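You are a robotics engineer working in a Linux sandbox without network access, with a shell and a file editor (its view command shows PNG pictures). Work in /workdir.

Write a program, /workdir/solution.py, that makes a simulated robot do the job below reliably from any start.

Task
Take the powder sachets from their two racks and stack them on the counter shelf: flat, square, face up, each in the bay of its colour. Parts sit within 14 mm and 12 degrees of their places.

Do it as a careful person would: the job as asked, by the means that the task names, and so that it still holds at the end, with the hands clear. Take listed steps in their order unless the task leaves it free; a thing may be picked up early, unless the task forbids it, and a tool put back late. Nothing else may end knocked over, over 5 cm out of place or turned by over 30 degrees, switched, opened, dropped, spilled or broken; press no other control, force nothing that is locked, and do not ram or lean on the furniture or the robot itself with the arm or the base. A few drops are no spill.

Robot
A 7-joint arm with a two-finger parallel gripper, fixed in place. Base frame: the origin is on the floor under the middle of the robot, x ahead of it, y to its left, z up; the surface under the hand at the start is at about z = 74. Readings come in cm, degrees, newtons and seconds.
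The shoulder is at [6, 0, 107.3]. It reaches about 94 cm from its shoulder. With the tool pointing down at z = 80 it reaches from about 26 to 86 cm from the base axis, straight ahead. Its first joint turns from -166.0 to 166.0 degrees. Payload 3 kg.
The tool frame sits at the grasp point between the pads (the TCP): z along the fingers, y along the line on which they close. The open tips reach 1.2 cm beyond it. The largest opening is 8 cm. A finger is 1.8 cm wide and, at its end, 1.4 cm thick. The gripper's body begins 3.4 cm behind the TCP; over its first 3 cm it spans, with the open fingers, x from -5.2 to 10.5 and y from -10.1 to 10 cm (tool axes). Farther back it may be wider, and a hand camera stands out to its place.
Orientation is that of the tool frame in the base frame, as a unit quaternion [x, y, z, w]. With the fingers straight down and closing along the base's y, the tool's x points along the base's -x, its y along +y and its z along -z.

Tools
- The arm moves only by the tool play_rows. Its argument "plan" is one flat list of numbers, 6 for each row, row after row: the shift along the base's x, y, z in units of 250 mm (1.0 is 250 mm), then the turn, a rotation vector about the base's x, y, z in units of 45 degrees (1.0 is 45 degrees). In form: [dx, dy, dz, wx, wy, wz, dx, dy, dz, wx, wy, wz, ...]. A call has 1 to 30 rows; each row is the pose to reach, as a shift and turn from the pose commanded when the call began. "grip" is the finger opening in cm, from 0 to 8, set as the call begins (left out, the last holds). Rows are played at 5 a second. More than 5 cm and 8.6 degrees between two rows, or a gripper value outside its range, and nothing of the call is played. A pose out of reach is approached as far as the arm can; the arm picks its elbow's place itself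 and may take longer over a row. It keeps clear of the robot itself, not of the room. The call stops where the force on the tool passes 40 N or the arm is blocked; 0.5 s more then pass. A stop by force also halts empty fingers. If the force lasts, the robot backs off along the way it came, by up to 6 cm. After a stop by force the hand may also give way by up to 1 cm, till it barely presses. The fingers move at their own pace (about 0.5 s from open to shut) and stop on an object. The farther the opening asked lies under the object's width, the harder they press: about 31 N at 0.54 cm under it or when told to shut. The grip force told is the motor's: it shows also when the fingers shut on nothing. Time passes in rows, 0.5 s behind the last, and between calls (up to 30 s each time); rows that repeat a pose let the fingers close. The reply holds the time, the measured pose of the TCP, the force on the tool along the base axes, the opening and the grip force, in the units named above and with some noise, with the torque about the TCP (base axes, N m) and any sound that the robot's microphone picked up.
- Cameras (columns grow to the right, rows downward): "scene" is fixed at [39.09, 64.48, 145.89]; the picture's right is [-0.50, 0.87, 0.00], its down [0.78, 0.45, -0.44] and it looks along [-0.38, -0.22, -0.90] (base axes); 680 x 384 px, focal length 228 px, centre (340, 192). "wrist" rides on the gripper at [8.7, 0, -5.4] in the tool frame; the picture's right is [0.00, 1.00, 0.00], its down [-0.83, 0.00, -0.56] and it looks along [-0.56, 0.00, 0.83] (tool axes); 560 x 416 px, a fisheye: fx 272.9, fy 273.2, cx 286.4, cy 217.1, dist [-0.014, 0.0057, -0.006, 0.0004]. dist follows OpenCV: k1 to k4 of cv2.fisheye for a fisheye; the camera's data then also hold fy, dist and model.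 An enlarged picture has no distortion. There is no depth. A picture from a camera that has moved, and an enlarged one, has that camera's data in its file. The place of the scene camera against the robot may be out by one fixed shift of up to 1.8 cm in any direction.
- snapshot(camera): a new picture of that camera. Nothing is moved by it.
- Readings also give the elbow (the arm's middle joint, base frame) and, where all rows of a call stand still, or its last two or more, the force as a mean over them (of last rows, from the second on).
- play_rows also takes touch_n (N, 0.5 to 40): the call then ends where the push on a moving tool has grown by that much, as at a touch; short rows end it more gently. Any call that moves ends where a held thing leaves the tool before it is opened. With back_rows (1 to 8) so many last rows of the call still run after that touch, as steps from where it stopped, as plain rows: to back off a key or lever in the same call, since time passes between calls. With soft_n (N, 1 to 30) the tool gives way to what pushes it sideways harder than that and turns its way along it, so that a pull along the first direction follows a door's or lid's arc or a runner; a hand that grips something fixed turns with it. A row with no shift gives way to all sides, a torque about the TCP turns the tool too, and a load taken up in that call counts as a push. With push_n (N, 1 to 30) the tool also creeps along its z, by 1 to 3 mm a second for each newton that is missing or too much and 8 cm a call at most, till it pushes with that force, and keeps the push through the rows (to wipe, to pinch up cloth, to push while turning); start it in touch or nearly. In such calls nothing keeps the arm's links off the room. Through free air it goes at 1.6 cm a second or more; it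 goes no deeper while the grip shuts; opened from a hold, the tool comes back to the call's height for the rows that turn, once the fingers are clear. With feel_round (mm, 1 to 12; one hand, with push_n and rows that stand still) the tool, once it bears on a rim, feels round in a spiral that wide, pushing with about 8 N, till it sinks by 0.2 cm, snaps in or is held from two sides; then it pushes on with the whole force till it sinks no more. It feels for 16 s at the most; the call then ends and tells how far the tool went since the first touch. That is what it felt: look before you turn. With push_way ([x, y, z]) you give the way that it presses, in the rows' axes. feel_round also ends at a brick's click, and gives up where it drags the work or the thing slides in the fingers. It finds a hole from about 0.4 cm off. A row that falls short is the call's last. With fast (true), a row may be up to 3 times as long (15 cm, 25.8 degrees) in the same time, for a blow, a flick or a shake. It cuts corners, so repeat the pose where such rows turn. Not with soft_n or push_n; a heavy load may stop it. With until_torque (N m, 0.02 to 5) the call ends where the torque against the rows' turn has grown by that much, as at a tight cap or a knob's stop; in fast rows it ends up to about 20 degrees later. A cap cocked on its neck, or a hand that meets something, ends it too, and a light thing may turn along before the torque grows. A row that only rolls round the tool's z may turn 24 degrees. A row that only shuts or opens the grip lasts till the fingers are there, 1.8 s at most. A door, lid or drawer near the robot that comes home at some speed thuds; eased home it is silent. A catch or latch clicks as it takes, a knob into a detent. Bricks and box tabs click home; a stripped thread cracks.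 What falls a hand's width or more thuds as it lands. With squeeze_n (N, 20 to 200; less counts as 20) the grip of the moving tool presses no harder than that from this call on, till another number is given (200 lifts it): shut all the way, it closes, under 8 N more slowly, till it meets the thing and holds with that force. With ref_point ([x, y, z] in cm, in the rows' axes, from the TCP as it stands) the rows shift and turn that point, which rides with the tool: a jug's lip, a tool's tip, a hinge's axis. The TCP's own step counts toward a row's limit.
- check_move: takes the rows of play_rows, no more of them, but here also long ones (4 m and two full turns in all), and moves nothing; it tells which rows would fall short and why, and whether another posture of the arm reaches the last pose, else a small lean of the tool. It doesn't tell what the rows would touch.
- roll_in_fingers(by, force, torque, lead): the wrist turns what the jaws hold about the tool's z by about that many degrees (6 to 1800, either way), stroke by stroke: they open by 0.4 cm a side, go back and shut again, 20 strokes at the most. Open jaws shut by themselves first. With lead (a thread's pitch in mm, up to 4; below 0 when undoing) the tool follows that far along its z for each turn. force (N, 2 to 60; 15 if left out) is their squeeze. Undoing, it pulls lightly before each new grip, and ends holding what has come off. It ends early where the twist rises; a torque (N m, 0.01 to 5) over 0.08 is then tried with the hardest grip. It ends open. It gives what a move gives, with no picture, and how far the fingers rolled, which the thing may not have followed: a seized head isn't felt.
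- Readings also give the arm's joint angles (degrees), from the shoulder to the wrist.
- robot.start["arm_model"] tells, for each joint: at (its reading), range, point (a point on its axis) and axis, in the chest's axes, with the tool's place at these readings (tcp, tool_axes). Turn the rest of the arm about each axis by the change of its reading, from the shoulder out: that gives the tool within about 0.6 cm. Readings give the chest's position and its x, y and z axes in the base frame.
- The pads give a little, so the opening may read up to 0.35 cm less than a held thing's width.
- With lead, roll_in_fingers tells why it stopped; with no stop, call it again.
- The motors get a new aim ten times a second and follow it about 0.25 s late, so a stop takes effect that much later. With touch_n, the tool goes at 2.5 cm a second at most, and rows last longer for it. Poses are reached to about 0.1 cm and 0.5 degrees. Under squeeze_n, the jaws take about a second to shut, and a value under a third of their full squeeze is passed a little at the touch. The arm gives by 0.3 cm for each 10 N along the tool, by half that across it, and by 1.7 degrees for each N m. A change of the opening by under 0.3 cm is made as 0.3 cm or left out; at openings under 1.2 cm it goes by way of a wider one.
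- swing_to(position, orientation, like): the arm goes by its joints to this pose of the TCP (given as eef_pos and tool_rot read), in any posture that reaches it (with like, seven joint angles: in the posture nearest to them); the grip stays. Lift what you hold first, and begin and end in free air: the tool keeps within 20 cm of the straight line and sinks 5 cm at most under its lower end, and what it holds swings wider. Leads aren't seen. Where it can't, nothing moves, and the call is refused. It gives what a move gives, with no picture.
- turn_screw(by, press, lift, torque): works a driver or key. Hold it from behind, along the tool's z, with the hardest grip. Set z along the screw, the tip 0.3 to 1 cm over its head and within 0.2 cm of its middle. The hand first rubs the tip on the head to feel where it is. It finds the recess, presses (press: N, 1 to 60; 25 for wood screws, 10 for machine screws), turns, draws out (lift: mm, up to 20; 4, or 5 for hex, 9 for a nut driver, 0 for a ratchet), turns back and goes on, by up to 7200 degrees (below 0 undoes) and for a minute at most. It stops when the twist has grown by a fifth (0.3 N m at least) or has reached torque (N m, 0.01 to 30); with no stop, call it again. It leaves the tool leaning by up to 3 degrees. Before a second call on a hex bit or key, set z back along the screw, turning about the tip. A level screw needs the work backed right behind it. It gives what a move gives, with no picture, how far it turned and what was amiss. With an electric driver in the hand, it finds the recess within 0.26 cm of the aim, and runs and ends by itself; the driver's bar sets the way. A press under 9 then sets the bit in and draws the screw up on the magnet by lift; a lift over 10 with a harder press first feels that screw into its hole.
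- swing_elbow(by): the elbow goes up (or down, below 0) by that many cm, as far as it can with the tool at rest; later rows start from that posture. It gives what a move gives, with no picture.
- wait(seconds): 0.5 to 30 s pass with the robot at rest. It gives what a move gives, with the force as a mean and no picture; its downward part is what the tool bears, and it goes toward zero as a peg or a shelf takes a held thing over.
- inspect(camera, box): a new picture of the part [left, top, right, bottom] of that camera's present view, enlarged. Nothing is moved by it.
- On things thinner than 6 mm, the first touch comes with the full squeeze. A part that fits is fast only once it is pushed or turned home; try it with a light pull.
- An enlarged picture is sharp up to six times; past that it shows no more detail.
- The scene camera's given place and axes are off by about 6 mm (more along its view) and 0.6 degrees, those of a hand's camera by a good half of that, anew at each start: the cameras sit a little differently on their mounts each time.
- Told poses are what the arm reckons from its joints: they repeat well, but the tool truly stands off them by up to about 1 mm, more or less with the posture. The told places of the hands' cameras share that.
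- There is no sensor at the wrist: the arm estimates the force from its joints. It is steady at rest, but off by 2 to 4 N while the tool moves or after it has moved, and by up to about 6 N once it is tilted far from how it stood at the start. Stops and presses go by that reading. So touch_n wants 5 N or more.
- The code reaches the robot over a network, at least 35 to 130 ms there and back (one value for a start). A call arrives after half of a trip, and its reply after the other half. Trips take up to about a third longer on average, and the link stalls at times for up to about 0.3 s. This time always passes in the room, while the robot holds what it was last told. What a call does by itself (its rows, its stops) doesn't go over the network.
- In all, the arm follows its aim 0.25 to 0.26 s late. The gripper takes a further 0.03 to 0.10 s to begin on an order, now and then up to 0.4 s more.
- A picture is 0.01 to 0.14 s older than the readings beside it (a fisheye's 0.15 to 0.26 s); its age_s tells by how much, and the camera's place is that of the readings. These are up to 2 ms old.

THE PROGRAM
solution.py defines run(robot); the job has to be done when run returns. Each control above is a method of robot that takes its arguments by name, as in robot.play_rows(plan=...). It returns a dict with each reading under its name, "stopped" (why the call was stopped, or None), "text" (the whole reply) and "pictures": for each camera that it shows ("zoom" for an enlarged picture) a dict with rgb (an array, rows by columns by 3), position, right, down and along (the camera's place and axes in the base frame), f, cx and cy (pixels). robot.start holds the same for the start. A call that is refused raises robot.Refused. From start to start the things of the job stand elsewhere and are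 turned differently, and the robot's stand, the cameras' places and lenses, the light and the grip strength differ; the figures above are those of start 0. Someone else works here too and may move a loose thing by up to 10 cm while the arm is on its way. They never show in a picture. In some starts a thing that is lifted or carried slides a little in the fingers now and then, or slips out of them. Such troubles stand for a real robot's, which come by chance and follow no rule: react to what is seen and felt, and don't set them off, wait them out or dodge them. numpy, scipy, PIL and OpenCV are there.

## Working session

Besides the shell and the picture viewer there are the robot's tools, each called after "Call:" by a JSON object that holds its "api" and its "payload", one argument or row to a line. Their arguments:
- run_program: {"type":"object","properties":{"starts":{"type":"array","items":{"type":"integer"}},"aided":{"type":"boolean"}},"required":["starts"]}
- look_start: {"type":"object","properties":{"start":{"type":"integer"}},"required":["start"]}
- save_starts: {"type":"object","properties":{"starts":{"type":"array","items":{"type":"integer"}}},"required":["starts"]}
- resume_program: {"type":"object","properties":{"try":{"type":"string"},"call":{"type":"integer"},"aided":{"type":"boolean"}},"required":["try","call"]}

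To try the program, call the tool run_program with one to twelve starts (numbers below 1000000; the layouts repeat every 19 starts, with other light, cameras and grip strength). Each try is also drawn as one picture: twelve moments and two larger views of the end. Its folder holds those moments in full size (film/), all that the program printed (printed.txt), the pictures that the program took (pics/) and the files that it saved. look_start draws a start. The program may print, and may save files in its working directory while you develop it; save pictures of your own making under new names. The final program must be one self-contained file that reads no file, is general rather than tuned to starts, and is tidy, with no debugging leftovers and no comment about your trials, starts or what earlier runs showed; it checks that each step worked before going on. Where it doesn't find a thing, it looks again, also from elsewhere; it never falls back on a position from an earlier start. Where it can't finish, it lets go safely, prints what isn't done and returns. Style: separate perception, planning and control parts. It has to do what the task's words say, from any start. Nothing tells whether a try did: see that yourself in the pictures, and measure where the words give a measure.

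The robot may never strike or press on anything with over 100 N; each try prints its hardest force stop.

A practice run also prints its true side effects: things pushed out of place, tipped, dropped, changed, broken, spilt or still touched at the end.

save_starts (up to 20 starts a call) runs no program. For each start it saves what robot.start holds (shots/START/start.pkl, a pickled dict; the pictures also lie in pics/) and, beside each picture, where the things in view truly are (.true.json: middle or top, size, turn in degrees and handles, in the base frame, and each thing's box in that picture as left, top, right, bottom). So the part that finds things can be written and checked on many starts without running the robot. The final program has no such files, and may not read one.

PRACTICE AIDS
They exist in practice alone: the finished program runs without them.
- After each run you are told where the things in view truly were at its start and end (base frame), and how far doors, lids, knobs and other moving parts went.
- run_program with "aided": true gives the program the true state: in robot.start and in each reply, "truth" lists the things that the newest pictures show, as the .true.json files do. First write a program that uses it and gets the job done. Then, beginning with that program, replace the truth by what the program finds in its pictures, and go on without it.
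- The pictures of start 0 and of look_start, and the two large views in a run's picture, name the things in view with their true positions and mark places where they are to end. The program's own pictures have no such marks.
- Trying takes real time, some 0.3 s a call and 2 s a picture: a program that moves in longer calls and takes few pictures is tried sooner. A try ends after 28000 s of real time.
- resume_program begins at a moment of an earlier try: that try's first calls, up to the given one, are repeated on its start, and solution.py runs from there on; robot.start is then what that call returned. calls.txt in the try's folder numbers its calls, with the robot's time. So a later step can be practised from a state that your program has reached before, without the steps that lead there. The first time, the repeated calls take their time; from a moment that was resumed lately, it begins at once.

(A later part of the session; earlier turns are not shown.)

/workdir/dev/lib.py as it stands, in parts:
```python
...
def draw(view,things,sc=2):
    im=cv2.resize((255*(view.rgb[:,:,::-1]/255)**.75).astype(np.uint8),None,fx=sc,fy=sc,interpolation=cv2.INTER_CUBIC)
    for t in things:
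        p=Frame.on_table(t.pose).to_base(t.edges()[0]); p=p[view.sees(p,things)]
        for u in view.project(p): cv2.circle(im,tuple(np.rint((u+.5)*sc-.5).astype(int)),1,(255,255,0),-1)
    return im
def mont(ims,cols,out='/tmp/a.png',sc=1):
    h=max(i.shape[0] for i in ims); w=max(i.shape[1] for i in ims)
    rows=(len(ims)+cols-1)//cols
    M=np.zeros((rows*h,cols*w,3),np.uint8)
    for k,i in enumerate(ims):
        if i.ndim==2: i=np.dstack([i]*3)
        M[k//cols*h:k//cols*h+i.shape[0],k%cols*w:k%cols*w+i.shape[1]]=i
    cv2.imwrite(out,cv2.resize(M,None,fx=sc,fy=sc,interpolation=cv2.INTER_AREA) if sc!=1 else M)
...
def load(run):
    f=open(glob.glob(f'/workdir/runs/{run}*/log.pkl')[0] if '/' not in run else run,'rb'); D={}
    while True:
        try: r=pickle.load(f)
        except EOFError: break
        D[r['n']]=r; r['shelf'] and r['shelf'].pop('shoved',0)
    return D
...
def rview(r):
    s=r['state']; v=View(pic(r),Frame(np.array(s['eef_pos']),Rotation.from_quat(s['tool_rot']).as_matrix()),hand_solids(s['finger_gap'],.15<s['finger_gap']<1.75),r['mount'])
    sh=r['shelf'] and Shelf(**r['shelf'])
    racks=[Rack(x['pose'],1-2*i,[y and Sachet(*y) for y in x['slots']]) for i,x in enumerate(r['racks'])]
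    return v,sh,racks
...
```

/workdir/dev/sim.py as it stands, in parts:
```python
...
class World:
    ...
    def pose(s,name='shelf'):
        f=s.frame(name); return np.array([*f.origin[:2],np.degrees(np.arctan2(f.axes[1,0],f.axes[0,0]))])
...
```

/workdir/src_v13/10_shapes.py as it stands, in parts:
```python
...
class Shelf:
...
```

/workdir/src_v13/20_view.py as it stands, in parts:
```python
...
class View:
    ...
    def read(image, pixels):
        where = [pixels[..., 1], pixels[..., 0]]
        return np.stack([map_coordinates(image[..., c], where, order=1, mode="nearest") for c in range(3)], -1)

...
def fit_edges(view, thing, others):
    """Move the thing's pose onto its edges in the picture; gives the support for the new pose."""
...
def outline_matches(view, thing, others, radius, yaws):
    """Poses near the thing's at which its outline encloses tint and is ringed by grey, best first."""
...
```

```bash
cd /workdir; wc -l src/*; cat src/60_job.py | head -330
```

```text
   18 src/00_head.py
  288 src/10_shapes.py
  232 src/20_view.py
  128 src/30_read.py
  115 src/35_stray.py
  434 src/40_plan.py
   98 src/50_control.py
  518 src/60_job.py
 1831 total
# =============================================================================
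# The job
# =============================================================================

ATTEMPTS = 6        # at each step
NUDGES = 2          # at a sachet that is out of its place
RESCUES = 12        # looks for a fallen sachet
ROUNDS = 2          # through all the sachets
SHOVE = 2.5         # of the shelf, from which on no stray is dragged or scooped


class Survey:
    """Takes the camera round, and keeps the poses and contents of the shelf and the racks."""

    def __init__(self, arm):
        self.arm, self.shelf, self.racks = arm, None, []
        self.counter = None     # the shelf's pose when first seen, from which the counter's edge is reckoned

    def others(self, thing):
        return [other for other in (self.shelf, *self.racks) if other is not thing]

    def find_shelf(self):
        """Find the shelf, read its labels and calibrate the camera on it."""
        shoulder = self.arm.kinematics.shoulder
        for height in (108, 115):
            for bearing in (25, 0, 50, -25, -50):
                for view in self.arm.views_from([downward(shoulder + 38 * heading(bearing) + height * UP, bearing)]):
                    ahead = Shelf(np.append((shoulder + 55 * heading(bearing))[:2], bearing))
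                    support, pose = search(view, ahead, (), 35.0, 60.0)
                    if support > 0.25 and self.examine(Shelf(pose)):
                        return
        raise Setback("the shelf was not found")

    def examine(self, shelf):
        views = list(self.arm.views_from(shelf_views(shelf)))
        if len(views) < 3:
            return False
        shelf.pose = search(views[0], shelf, (), 12.0, 20.0)[1]
        mount, support = calibrate(views, shelf)
        shelf.colours = read_bays(views[0], shelf)
        if support < SURE or not shelf.colours:
            return False
        self.shelf, self.counter, self.arm.mount = shelf, shelf.pose, mount
        return True

    def find_rack(self, side):
        """Find the rack on one side of the shelf, and read it."""
        beside = np.append(Frame.on_table(self.shelf.pose).to_base((2, side * 33, 0))[:2], self.shelf.pose[2])
        rack = Rack(beside, side)
        for radius in (14.0, 24.0):
            for view in self.arm.views_from(rack_views(self.shelf, side)):
                support, pose = search(view, rack, self.others(rack), radius, 35.0)
                if support > SURE:
                    rack.pose = pose
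                    self.racks.append(rack)
                    return self.read_rack(rack, [read_slots(view, rack)])
        raise Setback(f"{rack} was not found")

    def row_views(self, rack, slots):
        """Views of the rack from over these slots, or from over the last place of its row that is in reach."""
        for slot in slots:
            slot -= max(self.arm.kinematics.overreach(rack, slot), 0) / PITCH
            for view in self.arm.views_from([over_slot(rack, slot, HOVER)]):
                if self.update(view, rack):
                    yield view

    def read_rack(self, rack, readings):
        """Add readings from along the rack's row until each unread slot's colour and facing are plain."""
        for view in self.row_views(rack, (0.5, 5.5, 2.5, 7, 4, 1.5)):
            readings.append(read_slots(view, rack))
            if len(readings) > 2:
                rack.slots = [new if old is UNREAD else old for old, new in zip(rack.slots, judge_slots(readings))]
            if UNREAD not in rack.slots:
                return

    def recount(self, rack):
        """Look into the slots again, for sachets that are gone from theirs or have dropped into another."""
        for view in self.row_views(rack, (7, 4, 1)):
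            under = Frame.on_table(rack.pose).to_local(view.tool.origin)[0]
            for slot, sachet in enumerate(rack.slots):
                if abs(rack.slot_x(slot) - under) < 1.15 * PITCH:
                    rack.slots[slot] = (sachet or UNREAD) if slot_filled(view, rack, slot) else None
        if UNREAD in rack.slots:
            self.read_rack(rack, [])

    def update(self, view, thing):
        pose = track(view, thing, self.others(thing))
        if pose is not None:
            thing.pose = pose
        return pose is not None

    def confirm(self, thing):
        """A view from here, once the thing is seen, if need be from elsewhere, to stand where it stood."""
        arm, before = self.arm, thing.pose
        lookouts = shelf_views(thing)[:3] if thing is self.shelf else rack_views(self.shelf, thing.side)
        near = arm.look()
        view = next((view for view in chain([near], arm.views_from(lookouts)) if self.update(view, thing)), None)
        if view is None or apart(before, thing.pose):
            raise Setback(f"{thing} was not {'where expected' if view else 'to be seen'}")
        if view is not near and not (arm.swing(near.tool.shifted(4 * UP)) and arm.move(near.tool)):
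            raise Setback(f"the hand did not get back to {thing}")
        return near

    def approach(self, thing, place):
        if not self.arm.swing(place):
            raise Setback(f"the hand did not get to {thing}")
        return self.confirm(thing)

    def things(self):
        return [self.shelf, *self.racks, *Beyond.all_round(self.shelf, self.racks)]

    def relief_round(self, spot):
        relief = Relief.from_above(spot, self.things())
        relief.drop_off(self.counter)
        return relief

    def find_stray(self, colour, spot):
        """The score and frame of a sachet of that colour that may lie about near the spot; closes in on it."""
        maps, solid = [], [replace(self.shelf, margin=-1.1), *self.racks]
        for closer in range(3):
            views = self.arm.views_from(views_round(spot, self.shelf.pose[2] + 45 * (closer % 2)))
            maps += [HueMap(view, self.things(), colour) for view in views]
            if len(maps) < 2:
                return 0.0, None
            score, stray = fit_stray(maps, Relief.from_above(spot, solid))
            if score < FAINT or np.hypot(*(stray.origin - spot)[:2]) < 7 and (closer or score > PLAIN):
                break
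            spot = stray.origin
        return score, stray

    def seek(self, bay, spot):
        """The frame of the sachet that is missing from a bay: near the spot, or else anywhere round the shelf."""
        best, found = WEAK, None
        for spot in (spot, *Frame.on_table(self.shelf.pose).to_base([(2, 27, 0), (2, -27, 0), (-6, 0, 0)])):
            score, stray = self.find_stray(self.shelf.colours[bay], spot)
            if score > best and not on_its_stack(self.shelf, bay, stray):
                best, found = score, stray
            if best > LIKELY:
                break
        if found is None:
            raise Lost("it fell and was not found again")
        return found

    def stack_grown(self, bay):
        """Whether one more sachet than counted lies on a stack; notes how the top one lies."""
        places = [over_bay(self.shelf, bay, SWING + 2, yaw) for yaw in (0, 180)]
        views = [view for view in self.arm.views_from(places) if self.update(view, self.shelf)]
        if len(views) < 2:
            return False
        score, pose = match_band(views, self.shelf, bay, self.shelf.level(bay) - LAYER)
        if score > 0.45:
            self.shelf.tops[bay] = pose
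        return stack_grown(views, self.shelf, bay)


class Job:
    """Moves the sachets one by one, and notes what it could not do."""

    def __init__(self, robot):
        self.arm = Arm(robot)
        self.survey = Survey(self.arm)
        self.setbacks = {}          # the last one of each task that is still open
        self.closed = set()         # bays on which nothing more may be laid
        self.shoved = np.zeros(3)   # by how much rescues have moved the shelf
        self.lost = []              # of each fallen sachet that was left lying: its bay, and the tool's place over it

    @property
    def shelf(self):
        return self.survey.shelf

    def attempt(self, step, recover, *arguments):
        """Repeat a step until it works, recovering after each setback."""
        for left in reversed(range(ATTEMPTS)):
            try:
                return step(*arguments)
            except Setback:
                recover()
                if not left:
                    raise

    def let_go(self):
        """Open the fingers, if they are shut, and take them straight up."""
        if self.arm.gap < PICK_OPENING - 0.3:
            self.arm.grip(PICK_OPENING)
        self.arm.rise(HOVER, step=1.5)

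    def lift_clear(self):
        """Take the held sachet back up to where it can be carried."""
        self.arm.rise(HOVER, step=1.5)

    def reach_down(self, place, opening):
        """Bring the fingers to a place among the things; False if they touched something on the last part."""
        above, before = way_in(place, self.arm.kinematics)
        if not self.arm.swing(above) or not self.arm.move(before, step=0.5, touch_n=10, grip=opening):
            raise Setback("the hand did not get to it")
        return self.arm.move(place, step=0.3, touch_n=6)

    # ---- at the racks

    def pinch(self, rack, slot):
        """Shut the fingers on the top edge of the sachet in a slot."""
        arm = self.arm
        view = self.survey.approach(rack, over_slot(rack, slot, HOVER))
        if not slot_filled(view, rack, slot):
            raise Setback("its slot is empty")
        arm.move(over_slot(rack, slot, SACHET_TOP + 6), grip=PICK_OPENING)
        if not arm.move(over_slot(rack, slot, SACHET_TOP - 0.8), step=0.5, touch_n=8):
            raise Setback("the fingers met something on their way down")
        # Their thick roots pass between the neighbours only once the fingers are nearly shut.
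        arm.move(arm.tool, arm.tool, over_slot(rack, slot, SACHET_TOP - PINCH), step=0.25, touch_n=8, grip=SNUG_OPENING)
        arm.grip(0)
        if not arm.holds() or not pinched_right(arm.look(), rack.slots[slot].colour):
            raise Setback("the fingers missed it")

    def slide(self, rack, distance):
        """Draw the rack in along its row by the pinched sachet, or push it back."""
        before, row = self.arm.tool, heading(rack.pose[2])
        slid = self.arm.move(before.shifted(-distance * row), step=0.5, touch_n=15)
        drawn = (before.origin - self.arm.tool.origin) @ row
        rack.pose, rack.drawn = rack.pose - drawn * row, rack.drawn + drawn
        if not slid:
            raise Setback(f"{rack} did not slide")

    def take(self, rack, slot):
        """Lift a sachet out; gives the hold on it, or None if it slipped and did not fall back into its slot.

        A rack is drawn in while some of its sachets are out of reach, and pushed back once none are.
        """
        arm, filled = self.arm, rack.known()
        if arm.kinematics.overreach(rack, slot) > 0.5:
            self.pinch(rack, filled[0])
            self.slide(rack, arm.kinematics.overreach(rack, filled[-1]))
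            self.let_go()
        self.pinch(rack, slot)
        room = -arm.kinematics.overreach(rack, filled[-1])
        if rack.drawn > 0.5 and (room > rack.drawn or len(filled) == 1):
            self.slide(rack, -min(rack.drawn, room))
        lifted = arm.rise(CARRY + WIDTH - PINCH, step=1.5) and arm.holds()
        if not lifted:
            self.let_go()
            if slot_filled(self.survey.approach(rack, over_slot(rack, slot, HOVER)), rack, slot):
                raise Setback("it slipped back into its slot")
        sachet, rack.slots[slot] = rack.slots[slot], None
        row, across, _ = turn(UP, rack.pose[2]).T @ arm.tool.axes
        return Hold(np.sign(sachet.facing * row[1]), offset=sachet.shift * across[0]) if lifted else None

    def return_rack(self, rack):
        """Push back a rack that is still drawn in."""
        known = rack.known()
        if not known:
            raise Setback("it holds no sachet to push it by")
        self.pinch(rack, known[0])
        self.slide(rack, -min(rack.drawn, -self.arm.kinematics.overreach(rack, known[0])))
        self.let_go()

    # ---- at the shelf

    def stand(self, bay, hold):
        """Set the held sachet on its lower edge on the stack; gives the plan to go on with, or None if it fell."""
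        arm, shelf = self.arm, self.shelf
        side = Frame.on_table(shelf.pose).to_local(arm.tool.origin)[1] - shelf.bay_y(bay)
        entry = Laying(shelf, bay, hold, side).entry()
        if arm.carry(*plan_carry(shelf, arm.tool, entry)):
            self.survey.confirm(shelf)
        if not arm.holds():
            return None
        laying = Laying(shelf, bay, hold, side)
        if np.linalg.norm(arm.tool.origin - entry.origin) > 1.0:
            raise Setback("the hand did not get to the shelf")
        if arm.move(laying.standing(3.5), step=2.0):
            arm.move(laying.standing(0.5 - hold.doubt), step=0.25, touch_n=6)
        elif arm.holds():
            raise Setback("it met something on its way down")
        return laying if arm.holds() else None

    def tip_over(self, laying):
        """Let the standing sachet sink over, with a finger under it as far as the hand can follow."""
        arm = self.arm
        arm.grip(PICK_OPENING)
        arm.move(laying.propping(57, PICK_OPENING), step=0.6)
        arm.move(*(laying.propping(slope, LAY_OPENING) for slope in (48, 40, 30)), laying.released(),
                 step=0.5, grip=LAY_OPENING)

    def see_top(self, bay):
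        """The pose in its bay of the top sachet; looks from here first, then from elsewhere."""
        places = [over_bay(self.shelf, bay, SWING + 2, yaw) for yaw in (0, 180)] + shelf_views(self.shelf)[1:3]
        for view in chain([self.arm.look()], self.arm.views_from(places)):
            pose = read_top(view, self.shelf, bay) if self.survey.update(view, self.shelf) else None
            if pose is not None:
                self.shelf.tops[bay] = pose
                return pose
        return None

    def nudge(self, bay, layers, jut):
        """Push a stack's top layers home from the front, and raise the hand over them."""
        plan = plan_nudge(self.shelf, bay, layers, jut, self.survey.relief_round(self.shelf.pose), self.arm.kinematics)
        if not plan:
            raise Setback("a sachet is out of its place, and the hand has no room to push it home")
        opening, before, home = plan
        if self.reach_down(before, opening):
            self.arm.move(home, step=0.3, touch_n=10)
            self.arm.move(before, step=1.0)
        self.arm.swing(over_bay(self.shelf, bay, SWING))

    def square_up(self, bay):
        """Nudge the top sachet while it is out of its place; False unless it lies flat and face up."""
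        self.arm.rise(SWING)
        for left in reversed(range(NUDGES + 1)):
            pose = self.see_top(bay)
            if pose is None or not needs_nudge(pose):
                return pose is not None
            if left:
                self.nudge(bay, 1, 1.0 - min(pose[0], 0))
        raise Setback("the top sachet lies askew or too far forward")

    def count_in(self, bay):
        """Count one more sachet in a bay and square it up; False, and not counted, unless it lies flat and face up."""
        self.shelf.counts[bay] += 1
        lies = self.square_up(bay)
        self.shelf.counts[bay] -= not lies
        return lies

    def check_stack(self, bay):
        """Look at a stack from over the lip, and push home what is out of its place."""
        self.arm.swing(over_bay(self.shelf, bay, SWING))
        for left in reversed(range(NUDGES + 1)):
            view = self.arm.look()
            jut = self.survey.update(view, self.shelf) and read_jut(view, self.shelf, bay)
            if not jut:
                break
```

```bash
cd /workdir; ls runs/083_start43 runs/083_start43/pics | head -40; cat src/10_shapes.py | head -170
```

```text
runs/083_start43:
calls.txt
film
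film.png
log.pkl
out.txt
pics
printed.txt
solution.py

runs/083_start43/pics:
000_scene.json
000_scene.png
000_wrist.json
000_wrist.png
003_wrist.json
003_wrist.png
007_wrist.json
007_wrist.png
010_wrist.json
010_wrist.png
014_wrist.json
014_wrist.png
018_wrist.json
018_wrist.png
021_wrist.json
021_wrist.png
025_wrist.json
025_wrist.png
028_wrist.json
028_wrist.png
032_wrist.json
032_wrist.png
036_wrist.json
036_wrist.png
039_wrist.json
039_wrist.png
043_wrist.json
043_wrist.png
046_wrist.json
# =============================================================================
# Shapes
# =============================================================================

TABLE = 74.0
UP = np.array([0.0, 0.0, 1.0])
BOTH = np.array([-1.0, 1.0])
COLOURS = ("orange", "purple", "green")
SIDES = {1: "left", -1: "right"}

LENGTH, WIDTH, THICK = 15.5, 9.6, 1.4           # a sachet: x along it, y toward its name band
BEVEL = 2.3                                     # over which it thins out toward a short edge
BAND_HALF, BAND_NEAR, BAND_FAR = 6.8, 1.8, 4.15
LAYER = 1.45                                    # what each sachet adds to a stack

SLOTS, PITCH, SLOT_WIDTH = 9, 3.5, 1.7          # a rack: x runs along its slots' row
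RACK_HALF, BLOCK_HALF = 16.3, 8.15
RACK_FLOOR, RACK_TOP = 74.5, 79.5
SACHET_TOP = RACK_FLOOR + WIDTH
SACHETS = len(SIDES) * SLOTS

BAYS, BAY_PITCH, WALL = 3, 12.0, 0.6            # the shelf: x runs from lip to back wall
BAY_DEEP, BAY_WIDE = 8.6, 5.7                   # half the inside of a bay
SHELF_FLOOR, LIP_TOP, WALL_TOP, BACK_TOP = 74.8, 76.5, 84.3, 85.0
WALL_KNEE = 1.7                                 # where the dividers' slope ends
LABEL_HALF, LABEL_LOW, LABEL_HIGH = 4.5, 81.0, 84.0
BRINK = -21.8                                   # the counter's front edge, in the shelf's frame
STAND_HALF = (17.5, 22.5)                       # the plate under the robot, which is as high as the counter

PALM, WRIST, TIP = 3.4, 21.0, 1.2               # the hand's body and wrist behind, its tips beyond the TCP
FINGER_HALF, FINGER_THICK = 0.9, 1.4
PINCH = 2.0                                     # how far under a sachet's top edge the TCP takes it


def turn(axis, degrees):
    return Rotation.from_rotvec(np.radians(degrees) * np.asarray(axis, float)).as_matrix()


def wrap(degrees):
    return (degrees + 180.0) % 360.0 - 180.0


def angle_of(cosine):
    return np.degrees(np.arccos(np.clip(cosine, -1, 1)))


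def apart(pose, other):
    """Whether two poses on the table (x, y, yaw) differ by more than the errors of seeing them."""
    return np.hypot(*(pose - other)[:2]) > 1.5 or abs(wrap(pose[2] - other[2])) > 4.0


@dataclass
class Frame:
    """A place and its axes (columns) in the base frame."""
    origin: np.ndarray
    axes: np.ndarray

    @staticmethod
    def on_table(pose):
        """The frame of a thing that stands at (x, y, yaw); heights stay absolute."""
        return Frame(np.array([pose[0], pose[1], 0.0]), turn(UP, pose[2]))

    def to_base(self, points):
        return np.asarray(points, float) @ self.axes.T + self.origin

    def to_local(self, points):
        return (np.asarray(points, float) - self.origin) @ self.axes

    def place(self, solids):
        """Solids given in this frame, in the base frame."""
        normals = [solid[:, :3] @ self.axes.T for solid in solids]
        return [np.c_[normal, solid[:, 3] + normal @ self.origin] for normal, solid in zip(normals, solids)]

    def shifted(self, shift):
        return Frame(self.origin + shift, self.axes)

    def turn_to(self, other):
        return Rotation.from_matrix(other.axes @ self.axes.T).as_rotvec(degrees=True)

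    def toward(self, other, share):
        """The frame at that share of the straight way to the other."""
        return Frame(self.origin + share * (other.origin - self.origin), turn(self.turn_to(other), share) @ self.axes)


def slope_of(frame):
    """The angle by which a frame's z is off the vertical."""
    return angle_of(abs(frame.axes[2, 2]))


def box(x, y, z):
    """A solid as six half-spaces (normal, offset), from its three ranges."""
    return np.array([[-1, 0, 0, -min(x)], [1, 0, 0, max(x)], [0, -1, 0, -min(y)],
                     [0, 1, 0, max(y)], [0, 0, -1, -min(z)], [0, 0, 1, max(z)]], float)


def grid(*ranges):
    return np.stack(np.meshgrid(*ranges, indexing="ij"), -1)


def along_edges(edges, spacing):
    """Sample points on line segments, with the direction of the segment at each."""
    points, tangents = [], []
    for a, b in np.array(edges, float):
        length = np.linalg.norm(b - a)
        count = max(2, int(length / spacing))
        points.append(a + np.outer((np.arange(count) + 0.5) / count, b - a))
        tangents.append(np.tile((b - a) / length, (count, 1)))
    return np.vstack(points), np.vstack(tangents)


@dataclass
class Sachet:
    colour: str
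    facing: int         # its printed face looks along (+1) or against (-1) the rack's x
    shift: float = 0.0  # along its slot


UNREAD = Sachet("unread", 0)


@dataclass
class Rack:
    pose: np.ndarray    # x, y, yaw
    side: int           # left (+1) or right (-1) of the shelf
    slots: list = field(default_factory=lambda: [UNREAD] * SLOTS)
    drawn: float = 0.0  # how far the robot has drawn it in
    BRIGHT_TOPS, LEAST_OUTLINE = False, 0.4
    PERIOD = (PITCH, 0.0, 0.0)

    def __str__(self):
        return f"the {SIDES[self.side]} rack"

    def filled(self):
        return [slot for slot, sachet in enumerate(self.slots) if sachet]

    def known(self):
        return [slot for slot in self.filled() if self.slots[slot] is not UNREAD]

    @staticmethod
    def slot_x(slot):
        return (slot - (SLOTS - 1) / 2) * PITCH

    @staticmethod
    def tints():
        """The range of its colours' distances from the table's grey."""
        return 0.25, np.inf

    def blocks(self):
        sides = [self.slot_x(k) + s * SLOT_WIDTH / 2 for k in range(SLOTS) for s in (-1, 1)]
        return np.reshape([-RACK_HALF] + sides + [RACK_HALF], (-1, 2))

    def solids(self):
        solids = [box(x, (-BLOCK_HALF, BLOCK_HALF), (TABLE, RACK_TOP)) for x in self.blocks()]
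        solids.append(box((-RACK_HALF, RACK_HALF), (-BLOCK_HALF, BLOCK_HALF), (TABLE, RACK_FLOOR)))
        return solids + [self.content(slot) for slot in self.filled()]

    def content(self, slot):
        return box(self.slot_x(slot) + 0.5 * BOTH, LENGTH / 2 * BOTH, (RACK_FLOOR, SACHET_TOP))

    def patches(self, colour):
        """The solids that show that colour's hue, and how strongly."""
        wood = [(box(RACK_HALF * BOTH, BLOCK_HALF * BOTH, (TABLE, RACK_TOP)), 0.35 * (colour == "orange"))]
        return wood + [(self.content(slot), 0.5) for slot in self.filled() if self.slots[slot].colour == colour]

    def edges(self):
        y, z = BLOCK_HALF, RACK_TOP
        sides = [((x, -y, z), (x, y, z)) for x in self.blocks().ravel()]
        ends = [((a + 0.2, s * y, z), (b - 0.2, s * y, z)) for a, b in self.blocks() for s in (-1, 1)]
        feet = [((-RACK_HALF, s * y, TABLE), (RACK_HALF, s * y, TABLE)) for s in (-1, 1)]
        return along_edges(sides + ends + ends + feet, 0.8)
```

```bash
cd /workdir; cat src/20_view.py; cat dev/lib.py
```

```text
# =============================================================================
# Perception
# =============================================================================

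SURE, FAIR = 0.55, 0.35     # the support from which a fitted pose is believed: a new one, an unchanged one


def first_hit(eye, points, solids):
    """The share of the way from the eye to each of the points that is free of the convex solids."""
    rays = points - eye
    free = np.ones(rays.shape[:-1])
    for solid in solids:
        room = solid[:, 3] - 0.04 - solid[:, :3] @ eye
        rate = rays @ solid[:, :3].T
        rate[np.abs(rate) < 1e-9] = 1e-9
        cut = room / rate
        enter = np.where(rate < 0, cut, 0).max(-1).clip(0)
        free = np.where(enter < np.where(rate > 0, cut, 1).min(-1), np.minimum(free, enter), free)
    return free


class View:
    """A picture of the hand camera.  `mount` is the camera's error: turn (rad) and shift."""

    def __init__(self, picture, tool, hand, mount):
        self.rgb = np.asarray(picture["rgb"], np.float32)
        self.log = np.log(cv2.GaussianBlur(self.rgb, (0, 0), 0.8) + 12.0)
        self.focal = np.array([picture["f"], picture.get("fy", picture["f"])])
        self.centre = np.array([picture["cx"], picture["cy"]])
        self.dist = picture["dist"]
        self.told = Frame(np.array(picture["position"], float),
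                          np.array([picture["right"], picture["down"], picture["along"]], float).T)
        self.tool, self.hand = tool, hand
        chroma = -np.diff(self.log, axis=-1)
        plain = chroma[(np.abs(chroma - (0.06, 0.15)) < 0.25).all(-1) & (self.rgb.min(-1) > 40)]
        self.grey = np.percentile(plain, 25, axis=0) if len(plain) > 1000 else np.array([0.05, 0.1])
        self.remount(mount)

    def remount(self, mount):
        self.camera = Frame(self.told.to_base(mount[3:]), self.told.axes @ Rotation.from_rotvec(mount[:3]).as_matrix())

    def project(self, points):
        local = self.camera.to_local(points)
        radius = np.hypot(local[..., 0], local[..., 1]) + 1e-9
        angle = np.arctan2(radius, local[..., 2])
        bent = angle * np.polyval([*self.dist[::-1], 1.0], np.minimum(angle, 1.3) ** 2)
        return self.centre + self.focal * local[..., :2] * (bent / radius)[..., None]

    def sees(self, points, things=()):
        """Which points are inside the picture and not behind the hand or one of the things."""
        pixels = self.project(points)
        seen = (pixels > 3).all(-1) & (pixels < np.array(self.rgb.shape[1::-1]) - 4).all(-1)
        seen &= np.linalg.norm((pixels - self.centre) / self.focal, axis=-1) < 1.0
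        seen[seen] = first_hit(self.camera.origin, points[seen], self.tool.place(self.hand) + solids_of(things)) == 1
        return seen

    @staticmethod
    def read(image, pixels):
        where = [pixels[..., 1], pixels[..., 0]]
        return np.stack([map_coordinates(image[..., c], where, order=1, mode="nearest") for c in range(3)], -1)

    def colours(self, points):
        """Brightness (a logarithm) and chroma (red to green, green to blue, against grey) at the points."""
        log = self.read(self.log, self.project(points))
        return log.max(-1), -np.diff(log, axis=-1) - self.grey


class EdgeMatch:
    """The edge strength across each visible edge point of a thing, at its assumed pose."""
    STEP, BLEED = 0.5, 0.4      # pixels: between samples, and by which blur widens a bright rim

    def __init__(self, view, thing, others, reach):
        frame = Frame.on_table(thing.pose)
        local, tangents = thing.edges()
        seen = view.sees(frame.to_base(local), [thing, *others])
        self.view, self.local, self.bleed = view, local[seen], self.BLEED * thing.BRIGHT_TOPS
        points = frame.to_base(self.local)
        self.pixels = view.project(points)
        along = view.project(frame.to_base(self.local + 0.05 * tangents[seen])) - self.pixels
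        along /= np.linalg.norm(along, axis=1, keepdims=True) + 1e-9
        self.normals = along[:, ::-1] * (1, -1)
        self.slopes = np.stack([(self.offsets(thing.pose + step) / 0.02) for step in 0.02 * np.eye(3)], -1)
        span = np.abs(self.slopes) @ reach
        self.half = int((min(span.max(initial=0), 60) + 6) / self.STEP)
        across = self.STEP * np.arange(-self.half, self.half + 1)
        line = self.pixels[:, None] + across[:, None] * self.normals[:, None]
        colour = np.mean([view.read(view.log, line + k * along[:, None]) for k in (-2, 0, 2)], 0)
        gradient = np.gradient(colour, self.STEP, axis=1)
        self.strength = np.linalg.norm(gradient, axis=-1)
        if thing.BRIGHT_TOPS:
            self.strength *= gradient.sum(-1) > -0.3 * self.strength

    def offsets(self, pose):
        """How far the edges move in the picture, across themselves, if the thing is at `pose`."""
        moved = self.view.project(Frame.on_table(pose).to_base(self.local))
        return ((moved - self.pixels) * self.normals).sum(-1)

    def best_shift(self, reach):
        """The change of pose, within reach, that lays the most edges onto edges of the picture."""
        capped = self.strength / (self.strength + 0.06)
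        sharp = capped - uniform_filter1d(capped, 17, axis=1)
        shifts = grid(*[np.arange(-r, r + 1e-6, s) for r, s in zip(reach, (0.15, 0.15, 0.6))]).reshape(-1, 3)
        score = np.zeros(len(shifts))
        for profile, slope in zip(sharp, self.slopes):
            index = np.rint(shifts @ slope / self.STEP).astype(int) + self.half
            score += profile[np.clip(index, 0, 2 * self.half)]
        return shifts[score.argmax()]

    def lock(self, window):
        """Take for each point the strongest edge within `window` pixels."""
        width = int(window / self.STEP)
        part = self.strength[:, self.half - width:self.half + width + 1]
        best = part.argmax(1)
        inner = np.clip(best, 1, 2 * width - 1)
        left, peak, right = (part[np.arange(len(part)), inner + k] for k in (-1, 0, 1))
        fine = 0.5 * (right - left) / np.maximum(2 * peak - left - right, 1e-6)
        self.found = (inner - width + np.clip(fine, -1, 1)) * self.STEP + self.bleed
        self.weight = (best == inner) * (peak > 0.02) * peak / (peak + 0.05)
        return self

    def misfit(self, pose):
        return self.weight * (self.offsets(pose) - self.found)

    def support(self, pose):
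        """The share of the edge points that have an edge of the picture right under them."""
        hits = (self.weight > 0) & (np.abs(self.offsets(pose) - self.found) < 1.0)
        return hits.sum() / max(len(hits), 80)


def fit_edges(view, thing, others):
    """Move the thing's pose onto its edges in the picture; gives the support for the new pose."""
    reach = (1.5, 1.5, 4.2)
    thing.pose = thing.pose + EdgeMatch(view, thing, others, reach).best_shift(reach)
    for window in (3.0, 2.5):
        match, prior = EdgeMatch(view, thing, others, np.zeros(3)).lock(window), thing.pose
        thing.pose = least_squares(lambda pose: np.append(match.misfit(pose), pose - prior), prior,
                                   loss="cauchy", f_scale=0.4, diff_step=1e-6).x
    return match.support(thing.pose)


def calibrate(views, shelf):
    """Find the hand camera's mounting error, and the shelf's pose, from views all round it."""
    spread = np.array([0.006] * 3 + [0.3] * 3)
    guess = np.append(np.zeros(6), shelf.pose)

    def misfit(values):
        for view in views:
            view.remount(values[:6])
        return np.concatenate([match.misfit(values[6:]) for match in matches] + [values[:6] / spread])

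    for reach, window in ((1.5, 5.5), (0.9, 5.5), (0.6, 4.0), (0, 4.0), (0, 2.5), (0, 2.5)):
        matches = []
        for view in views:
            shelf.pose = guess[6:]
            if reach:
                within = reach * np.array([1.0, 1.0, 2.0])
                shelf.pose = shelf.pose + EdgeMatch(view, shelf, (), within).best_shift(within)
            matches.append(EdgeMatch(view, shelf, (), np.zeros(3)).lock(window))
        guess = least_squares(misfit, guess, loss="soft_l1", f_scale=0.4, x_scale=np.append(spread, (1, 1, 3))).x
        misfit(guess)
    shelf.pose = guess[6:]
    return guess[:6], min(match.support(shelf.pose) for match in matches)


def silhouette(view, thing):
    """The thing's outline, cast from the camera onto the level of the racks' tops."""
    rays = Frame.on_table(thing.pose).to_base(thing.outline()) - view.camera.origin
    cast = view.camera.origin + rays * (RACK_TOP - view.camera.origin[2]) / rays[:, 2:]
    return cv2.convexHull(cast[:, :2].astype(np.float32))[:, 0]


def outline_matches(view, thing, others, radius, yaws):
    """Poses near the thing's at which its outline encloses tint and is ringed by grey, best first."""
    cell, span = 0.5, 30.0
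    steps = np.arange(-radius - span, radius + span + cell / 2, cell)
    points = grid(thing.pose[0] + steps, thing.pose[1] + steps, [RACK_TOP])[:, :, 0]
    tint = np.linalg.norm(view.colours(points)[1], axis=-1)
    least, most = thing.tints()
    evidence = np.clip(np.minimum(2 * (tint / least - 1), 4 * (1 - tint / most)), -1, 1) * view.sees(points)
    evidence = np.ascontiguousarray(evidence.T, np.float32)
    for other in others:
        cv2.fillConvexPoly(evidence, np.int32(np.rint((silhouette(view, other) - points[0, 0, :2]) / cell)), 0.0)
    found = []
    for yaw in yaws:
        inside = np.zeros((int(2 * span / cell) + 1,) * 2, np.float32)
        outline = silhouette(view, replace(thing, pose=np.append(thing.pose[:2], yaw)))
        cv2.fillConvexPoly(inside, np.int32(np.rint((outline - thing.pose[:2] + span) / cell)), 1.0)
        ring = cv2.dilate(inside, np.ones((7, 7))) - inside
        score = cv2.matchTemplate(evidence, inside / inside.sum() - 0.5 * ring / ring.sum(), cv2.TM_CCORR)
        for _ in range(3):
            _, best, _, where = cv2.minMaxLoc(score)
            found.append((best, np.append(thing.pose[:2] + np.array(where) * cell - radius, yaw)))
            cv2.circle(score, where, int(12 / cell), -9.0, -1)
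    return sorted(found, key=lambda match: -match[0])


def best_fit(view, thing, others, poses):
    """Fit the thing's edges from each of the poses; gives the support and pose of the fit whose outline matches too."""
    found = [(0.0, 0.0, thing.pose)]
    for pose in poses:
        guess = replace(thing, pose=pose)
        support = fit_edges(view, guess, others)
        outline = outline_matches(view, guess, others, 0.0, guess.pose[2:])[0][0]
        if outline > thing.LEAST_OUTLINE:
            found.append((support + outline, support, guess.pose))
    return max(found, key=lambda match: match[0])[1:]


def search(view, thing, others, radius, swing):
    """Look for the thing within `radius` and `swing` of its pose; gives the support and the pose found."""
    seeds, poses = [], []
    for score, pose in outline_matches(view, thing, others, radius, thing.pose[2] + np.arange(-swing, swing + 1, 5.0)):
        if score > 0.3 and all(np.hypot(*(pose - old)[:2]) > 8 or abs(pose[2] - old[2]) > 20 for old in seeds):
            seeds.append(pose)
    for pose in seeds[:4]:
        for near in (6.0, 2.0):
            yaws = pose[2] + near * np.arange(-2, 2.1, 0.4)
            pose = outline_matches(view, replace(thing, pose=pose), others, near, yaws)[0][1]
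        poses += [pose + k * turn(UP, pose[2]) @ thing.PERIOD for k in (-1, 0, 1)]
    return best_fit(view, thing, others, poses)


def track(view, thing, others):
    """The pose of a thing that was seen before, or None if the view doesn't show it plainly."""
    outlined = outline_matches(view, thing, others, 11.0, thing.pose[2:])[0][1]
    support, pose = best_fit(view, thing, others, [thing.pose, outlined])
    if support < SURE or apart(pose, thing.pose):
        support, pose = max((support, pose), search(view, thing, others, 13.0, 35.0), key=lambda fit: fit[0])
    unchanged = np.hypot(*(pose - thing.pose)[:2]) < 0.5 and abs(pose[2] - thing.pose[2]) < 1.0
    return pose if support > (FAIR if unchanged else SURE) else None


import glob,pickle,sys,time,json
exec(''.join(open(f).read() for f in sorted(glob.glob('/workdir/src/*.py'))))
np.set_printoptions(precision=2,suppress=True,linewidth=200)
def survey(s,run='006'):
    L=pickle.load(open(f'/workdir/runs/{run}_start{s}/log.pkl','rb'))
    return dict(L)
def true_racks(s):
    t=json.load(open(f'/workdir/shots/{s%19}/pics/000_scene.true.json'))['things']
    c=np.array([x['centre'] for x in t]); out=[]
    for g in (c[:9],c[9:]):
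        k=np.arange(len(g))-4; A=np.polyfit(k,g[:,:2],1)
        out.append(np.array([A[1,0],A[1,1],np.degrees(np.arctan2(A[0,1],A[0,0]))]))
    return out
def draw(view,things,sc=2):
    im=cv2.resize((255*(view.rgb[:,:,::-1]/255)**.75).astype(np.uint8),None,fx=sc,fy=sc,interpolation=cv2.INTER_CUBIC)
    for t in things:
        p=Frame.on_table(t.pose).to_base(t.edges()[0]); p=p[view.sees(p,things)]
        for u in view.project(p): cv2.circle(im,tuple(np.rint((u+.5)*sc-.5).astype(int)),1,(255,255,0),-1)
    return im
def mont(ims,cols,out='/tmp/a.png',sc=1):
    h=max(i.shape[0] for i in ims); w=max(i.shape[1] for i in ims)
    rows=(len(ims)+cols-1)//cols
    M=np.zeros((rows*h,cols*w,3),np.uint8)
    for k,i in enumerate(ims):
        if i.ndim==2: i=np.dstack([i]*3)
        M[k//cols*h:k//cols*h+i.shape[0],k%cols*w:k%cols*w+i.shape[1]]=i
    cv2.imwrite(out,cv2.resize(M,None,fx=sc,fy=sc,interpolation=cv2.INTER_AREA) if sc!=1 else M)
def mkview(D,n,mount=np.zeros(6),gap=8):
    st=D['start']; f=lambda p:Frame(np.array(p['position'],float),np.array([p['right'],p['down'],p['along']],float).T)
    c0=f(st['pictures']['wrist']); T0=Frame(np.array(st['eef_pos']),Rotation.from_quat(st['tool_rot']).as_matrix())
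    c=f(D[n]['pictures']['wrist'])
    tool=Frame(c.to_base(c0.to_local(T0.origin)),c.axes@c0.axes.T@T0.axes)
    return View(D[n]['pictures']['wrist'],tool,hand_solids(gap,False),mount)

def scatter(x,y,cols,size=400,rad=2):
    im=np.full((size,size,3),255,np.uint8); x=np.asarray(x);y=np.asarray(y)
    x0,x1,y0,y1=x.min(),x.max(),y.min(),y.max()
    f=lambda a,b:(int(35+(a-x0)/(x1-x0)*(size-45)),int(size-20-(b-y0)/(y1-y0)*(size-30)))
    for t in np.linspace(0,1,5):
        a=x0+t*(x1-x0); b=y0+t*(y1-y0)
        cv2.putText(im,f'{a:.2f}',(f(a,y0)[0]-15,size-4),0,.35,(0,0,0),1); cv2.putText(im,f'{b:.2f}',(0,f(x0,b)[1]+4),0,.35,(0,0,0),1)
    for a,b,c,r in zip(x,y,cols,np.broadcast_to(rad,x.shape)): cv2.circle(im,f(a,b),int(r),c,-1)
    return im
BGR=[(0,140,255),(200,0,160),(0,170,0),(90,90,90)]

def load(run):
    f=open(glob.glob(f'/workdir/runs/{run}*/log.pkl')[0] if '/' not in run else run,'rb'); D={}
    while True:
        try: r=pickle.load(f)
        except EOFError: break
        D[r['n']]=r; r['shelf'] and r['shelf'].pop('shoved',0)
    return D
def pic(r,cam=None):
    p=r['pictures'][cam or list(r['pictures'])[0]]; return dict(p,rgb=cv2.imdecode(p['rgb'],1))
def rview(r):
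    s=r['state']; v=View(pic(r),Frame(np.array(s['eef_pos']),Rotation.from_quat(s['tool_rot']).as_matrix()),hand_solids(s['finger_gap'],.15<s['finger_gap']<1.75),r['mount'])
    sh=r['shelf'] and Shelf(**r['shelf'])
    racks=[Rack(x['pose'],1-2*i,[y and Sachet(*y) for y in x['slots']]) for i,x in enumerate(r['racks'])]
    return v,sh,racks
def bgr(r,g=.75): return (255*(pic(r)['rgb'][:,:,::-1]/255)**g).astype(np.uint8)

def true_rack(r,rack):
    F=Frame.on_table(rack.pose); P=[];K=[]
    for t in r['truth']:
        c=F.to_local(t['centre'])
        if 'rack' in t['name'] and np.hypot(*c[:2])<3: return np.array([*t['centre'][:2],rack.pose[2]+wrap(2*(t['yaw']+90-rack.pose[2]))/2])
        if 'powder' in t['name'] and abs(c[2]-79.3)<.15 and abs(c[1])<3 and abs(c[0])<16 and t['tilt']>80: P.append(t['centre'][:2]);K.append(round(c[0]/3.5))
    if len(K)<3: return None
    A=np.polyfit(K,np.array(P),1); return np.array([A[1,0],A[1,1],np.degrees(np.arctan2(A[0,1],A[0,0]))])
def in_shelf(shelf, stray):
    along = Frame.on_table(shelf.pose).axes.T @ stray.axes[:, 0]
    return (Frame.on_table(shelf.pose).to_local(stray.origin), wrap(2 * np.degrees(np.arctan2(along[1], along[0]))) / 2, slope_of(stray))
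Shelf.bay_at = staticmethod(lambda y: int(np.clip(np.rint(1 - y / BAY_PITCH), 0, BAYS - 1)))
```

```bash
cd /workdir; sed -n 170,288p src/10_shapes.py; cat > /tmp/s43.py <<'E'
exec(open('/workdir/dev/lib.py').read())
D=load('/workdir/runs/083_start43/log.pkl')
print(sorted(D)[:12], D[sorted(D)[0]].keys())
ims=[]
for n in (3,21,24,27,30,33):
    v,_,_=rview(D[n]); ims.append(draw(v,[Shelf(np.array([45.63,44.37,44.78]))],1))
mont(ims,3,'/tmp/a.png')
E
python3 /tmp/s43.py
```

```text
        return along_edges(sides + ends + ends + feet, 0.8)

    def outline(self):
        corners = list(grid((-RACK_HALF, RACK_HALF), (-BLOCK_HALF, BLOCK_HALF), (TABLE, RACK_TOP)).reshape(-1, 3))
        corners += [(self.slot_x(k), s * LENGTH / 2, SACHET_TOP) for k in self.filled() for s in (-1, 1)]
        return np.array(corners)


@dataclass
class Shelf:
    pose: np.ndarray
    colours: list = field(default_factory=list)
    counts: list = field(default_factory=lambda: [0] * BAYS)
    tops: list = field(default_factory=lambda: [np.zeros(3)] * BAYS)    # poses of the top sachets in their bays
    margin: float = 0.5                                                 # taken round a stack's sachets
    BRIGHT_TOPS, LEAST_OUTLINE = True, 0.15
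    PERIOD = (0.0, BAY_PITCH, 0.0)

    def __str__(self):
        return "the shelf"

    @staticmethod
    def bay_y(bay):
        return (1 - bay) * BAY_PITCH

    def tints(self):
        return 0.06, np.inf if any(self.counts) else 0.3

    def level(self, bay):
        return SHELF_FLOOR + LAYER * self.counts[bay]

    def solids(self):
        deep, wide = BAY_DEEP + WALL, 1.5 * BAY_PITCH + WALL / 2
        solids = [box((-deep, deep), (-wide, wide), (TABLE, SHELF_FLOOR)),
                  box((-deep, -BAY_DEEP), (-wide, wide), (TABLE, LIP_TOP)),
                  box((BAY_DEEP, deep), (-wide, wide), (TABLE, BACK_TOP))]
        slope = np.array([LIP_TOP - WALL_TOP, 0, WALL_KNEE + BAY_DEEP])
        slope /= np.linalg.norm(slope)
        for y in BAY_PITCH * np.arange(-1.5, 2):
            divider = box((-BAY_DEEP, BAY_DEEP), (y - WALL / 2, y + WALL / 2), (TABLE, WALL_TOP))
            solids.append(np.vstack([divider, np.append(slope, slope @ (WALL_KNEE, 0, WALL_TOP))]))
        return solids + [self.stack(bay) for bay in range(BAYS)]

    def stack(self, bay):
        x, y = (size / 2 + self.margin for size in (LENGTH, WIDTH))
        normal = np.array([THICK / 2, 0, BEVEL]) / np.hypot(THICK / 2, BEVEL)
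        offset = normal @ (LENGTH / 2 - BEVEL + self.margin, 0, self.level(bay))
        bevels = [np.append(normal * (side, 1, 1), offset) for side in BOTH]
        return np.vstack([box(x * BOTH, self.bay_y(bay) + y * BOTH, (TABLE, self.level(bay))), *bevels])

    def patches(self, colour):
        """The solids that show that colour's hue, and how strongly."""
        bay = self.colours.index(colour)
        y, heights = self.bay_y(bay), (TABLE, self.level(bay))
        label = box((BAY_DEEP, BAY_DEEP + WALL), y + LABEL_HALF * BOTH, (LABEL_LOW, LABEL_HIGH))
        top, band = Frame.on_table(self.tops[bay] + (0, y, 0)).place(
            [box(LENGTH / 2 * BOTH, WIDTH / 2 * BOTH, heights), box(BAND_HALF * BOTH, (BAND_NEAR, BAND_FAR), heights)])
        return [(label, 1.0)] + ([(self.stack(bay), 0.45), (top, 0.7), (band, 0.1)] if self.counts[bay] else [])

    def edges(self):
        """The rims of the walls' tops, each running with its top on the left."""
        deep, wide = BAY_DEEP + WALL, 1.5 * BAY_PITCH + WALL / 2
        edges = [((x, -s * wide, z), (x, s * wide, z)) for x, z, s in
                 ((-deep, LIP_TOP, -1), (-BAY_DEEP, LIP_TOP, 1), (BAY_DEEP, BACK_TOP, -1), (deep, BACK_TOP, 1))]
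        for y in BAY_PITCH * np.arange(-1.5, 2):
            for s in (-1, 1):
                side = y - s * WALL / 2
                line = [(-BAY_DEEP, side, LIP_TOP), (WALL_KNEE, side, WALL_TOP), (BAY_DEEP, side, WALL_TOP)][::s]
                edges += [line[:2], line[1:]]
        return along_edges(edges, 0.7)

    def outline(self):
        deep, wide = BAY_DEEP + WALL, 1.5 * BAY_PITCH + WALL / 2
        profile = ((-deep, TABLE), (-deep, LIP_TOP), (WALL_KNEE, WALL_TOP), (deep, BACK_TOP), (deep, TABLE))
        return np.array([(x, y, z) for x, z in profile for y in (-wide, wide)])


@dataclass
class Beyond:
    """Room behind the shelf or outside a rack, where other things may stand."""
    pose: np.ndarray
    solid: np.ndarray

    @staticmethod
    def all_round(shelf, racks):
        slope = np.array([-0.77, 0.0, 0.64])
        behind = np.vstack([box((0, 60), 60 * BOTH, (TABLE, 101)), np.append(slope, slope @ (14, 0, TABLE))])
        outside = [Beyond(rack.pose, box(40 * BOTH, (12 * rack.side, 60 * rack.side), (TABLE, 98))) for rack in racks]
        return [Beyond(shelf.pose, behind), *outside]

    def solids(self):
        return [self.solid]

    @staticmethod
    def patches(colour):
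        return []


@dataclass
class Hold:
    """How a sachet sits in the fingers."""
    face: int               # its printed face looks along (+1) or against (-1) the tool's y
    span: float = WIDTH     # from the held edge to the far one
    depth: float = PINCH    # of the TCP under the held edge
    offset: float = 0.0     # of its middle along the tool's x
    doubt: float = 0.0      # by how much the depth may be greater


def solids_of(things):
    return [solid for thing in things for solid in Frame.on_table(thing.pose).place(thing.solids())]


def hand_solids(opening, holding):
    """The hand, and the sachet that it may hold, as its own camera sees them, in the tool frame."""
    fingers = [box((-1.3, 1.3), (s * (opening / 2 - 0.2), s * (opening / 2 + 3.0)), (-4, TIP + 0.2)) for s in (-1, 1)]
    held = [box(LENGTH / 2 * BOTH, 0.5 * BOTH, (0, WIDTH - PINCH))] if holding else []
    return fingers + held + [box((-3.2, 3.2), (-11, 11), (-12, -PALM + 0.3))]


[3, 6, 9, 12, 15, 18, 21, 24, 27, 30, 33, 36] dict_keys(['n', 'pictures', 'truth', 'state', 'mount', 'shelf', 'racks'])
```

View /tmp/a.png

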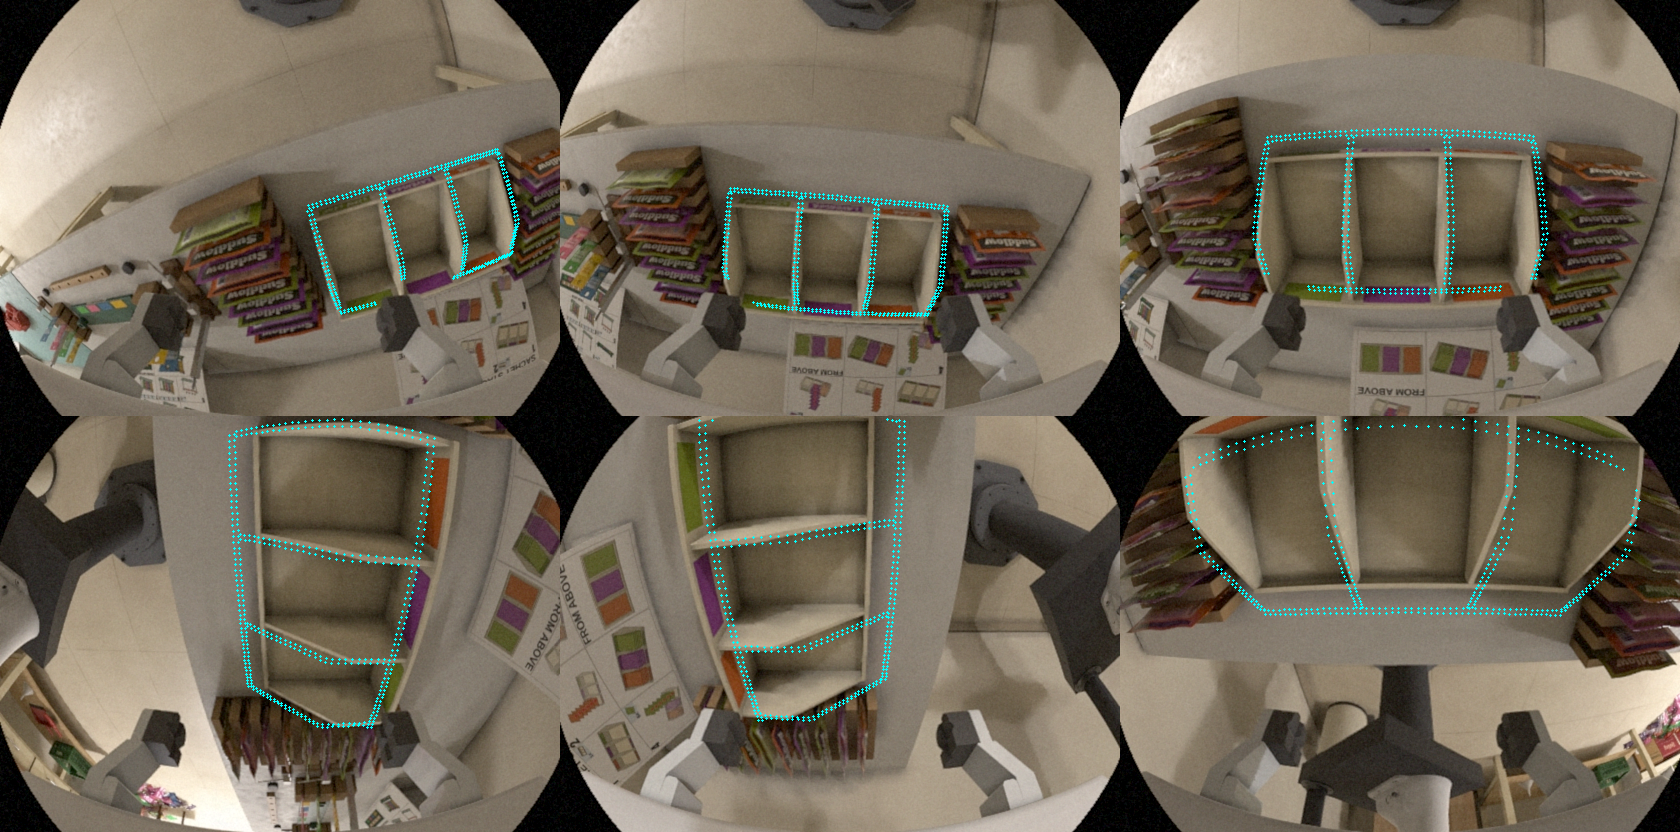

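```bash
cd /workdir; cat > /tmp/s43.py <<'E'
exec(open('/workdir/dev/lib.py').read())
D=load('/workdir/runs/083_start43/log.pkl')
ims=[]
for n in (3,21,24):
    v,_,_=rview(D[n])
    chroma=-np.diff(v.log,axis=-1)-v.grey
    tint=np.linalg.norm(chroma,axis=-1)
    ev=np.clip(np.minimum(2*(tint/.06-1),4*(1-tint/.3)),-1,1)
    ims.append(np.uint8(127+127*ev)); print(n,v.grey)
    for d in (0,1.5,3,4.5):
        sh=Shelf(np.array([45.63+d*.707,44.37+d*.707,44.78])); s=fit_edges(v,sh,()); print('  ',d,round(s,2),sh.pose,round(outline_matches(v,sh,(),0.,sh.pose[2:])[0][0],2))
v,_,_=rview(D[24]); c=-np.diff(v.log,axis=-1)
for nm,(x,y) in dict(table=(280,100),table2=(280,135),floor=(280,50),bay=(280,230),wall=(235,200),lip=(280,155),back=(280,310)).items(): print(nm,c[y-2:y+3,x-2:x+3].mean((0,1)))
mont(ims,3,'/tmp/a.png')
E
python3 /tmp/s43.py; ls shots; ls runs | wc -l; ls runs/*/log.pkl | wc -l
```

```text
3 [0.08 0.12]
   0 0.42 [47.18 45.36 45.08] 0.59
   1.5 0.74 [47.79 46.01 45.04] 0.65
   3 0.74 [47.79 46.01 45.04] 0.65
   4.5 0.74 [47.79 46.01 45.04] 0.65
21 [0.09 0.13]
   0 0.56 [47.8  45.89 44.66] 0.68
   1.5 0.77 [47.94 46.02 45.13] 0.69
   3 0.77 [47.94 46.02 45.13] 0.69
   4.5 0.77 [47.94 46.02 45.13] 0.69
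24 [0.09 0.12]
   0 0.48 [47.59 45.77 45.02] 0.77
   1.5 0.73 [47.96 46.08 45.02] 0.8
   3 0.73 [47.96 46.08 45.02] 0.8
   4.5 0.73 [47.96 46.08 45.02] 0.8
table [0.09 0.12]
table2 [0.09 0.12]
floor [0.12 0.2 ]
bay [0.17 0.34]
wall [0.15 0.31]
lip [0.12 0.23]
back [0.1  0.15]
0
1
10
11
12
13
14
15
16
17
18
2
3
4
5
6
7
8
9
176
172
```

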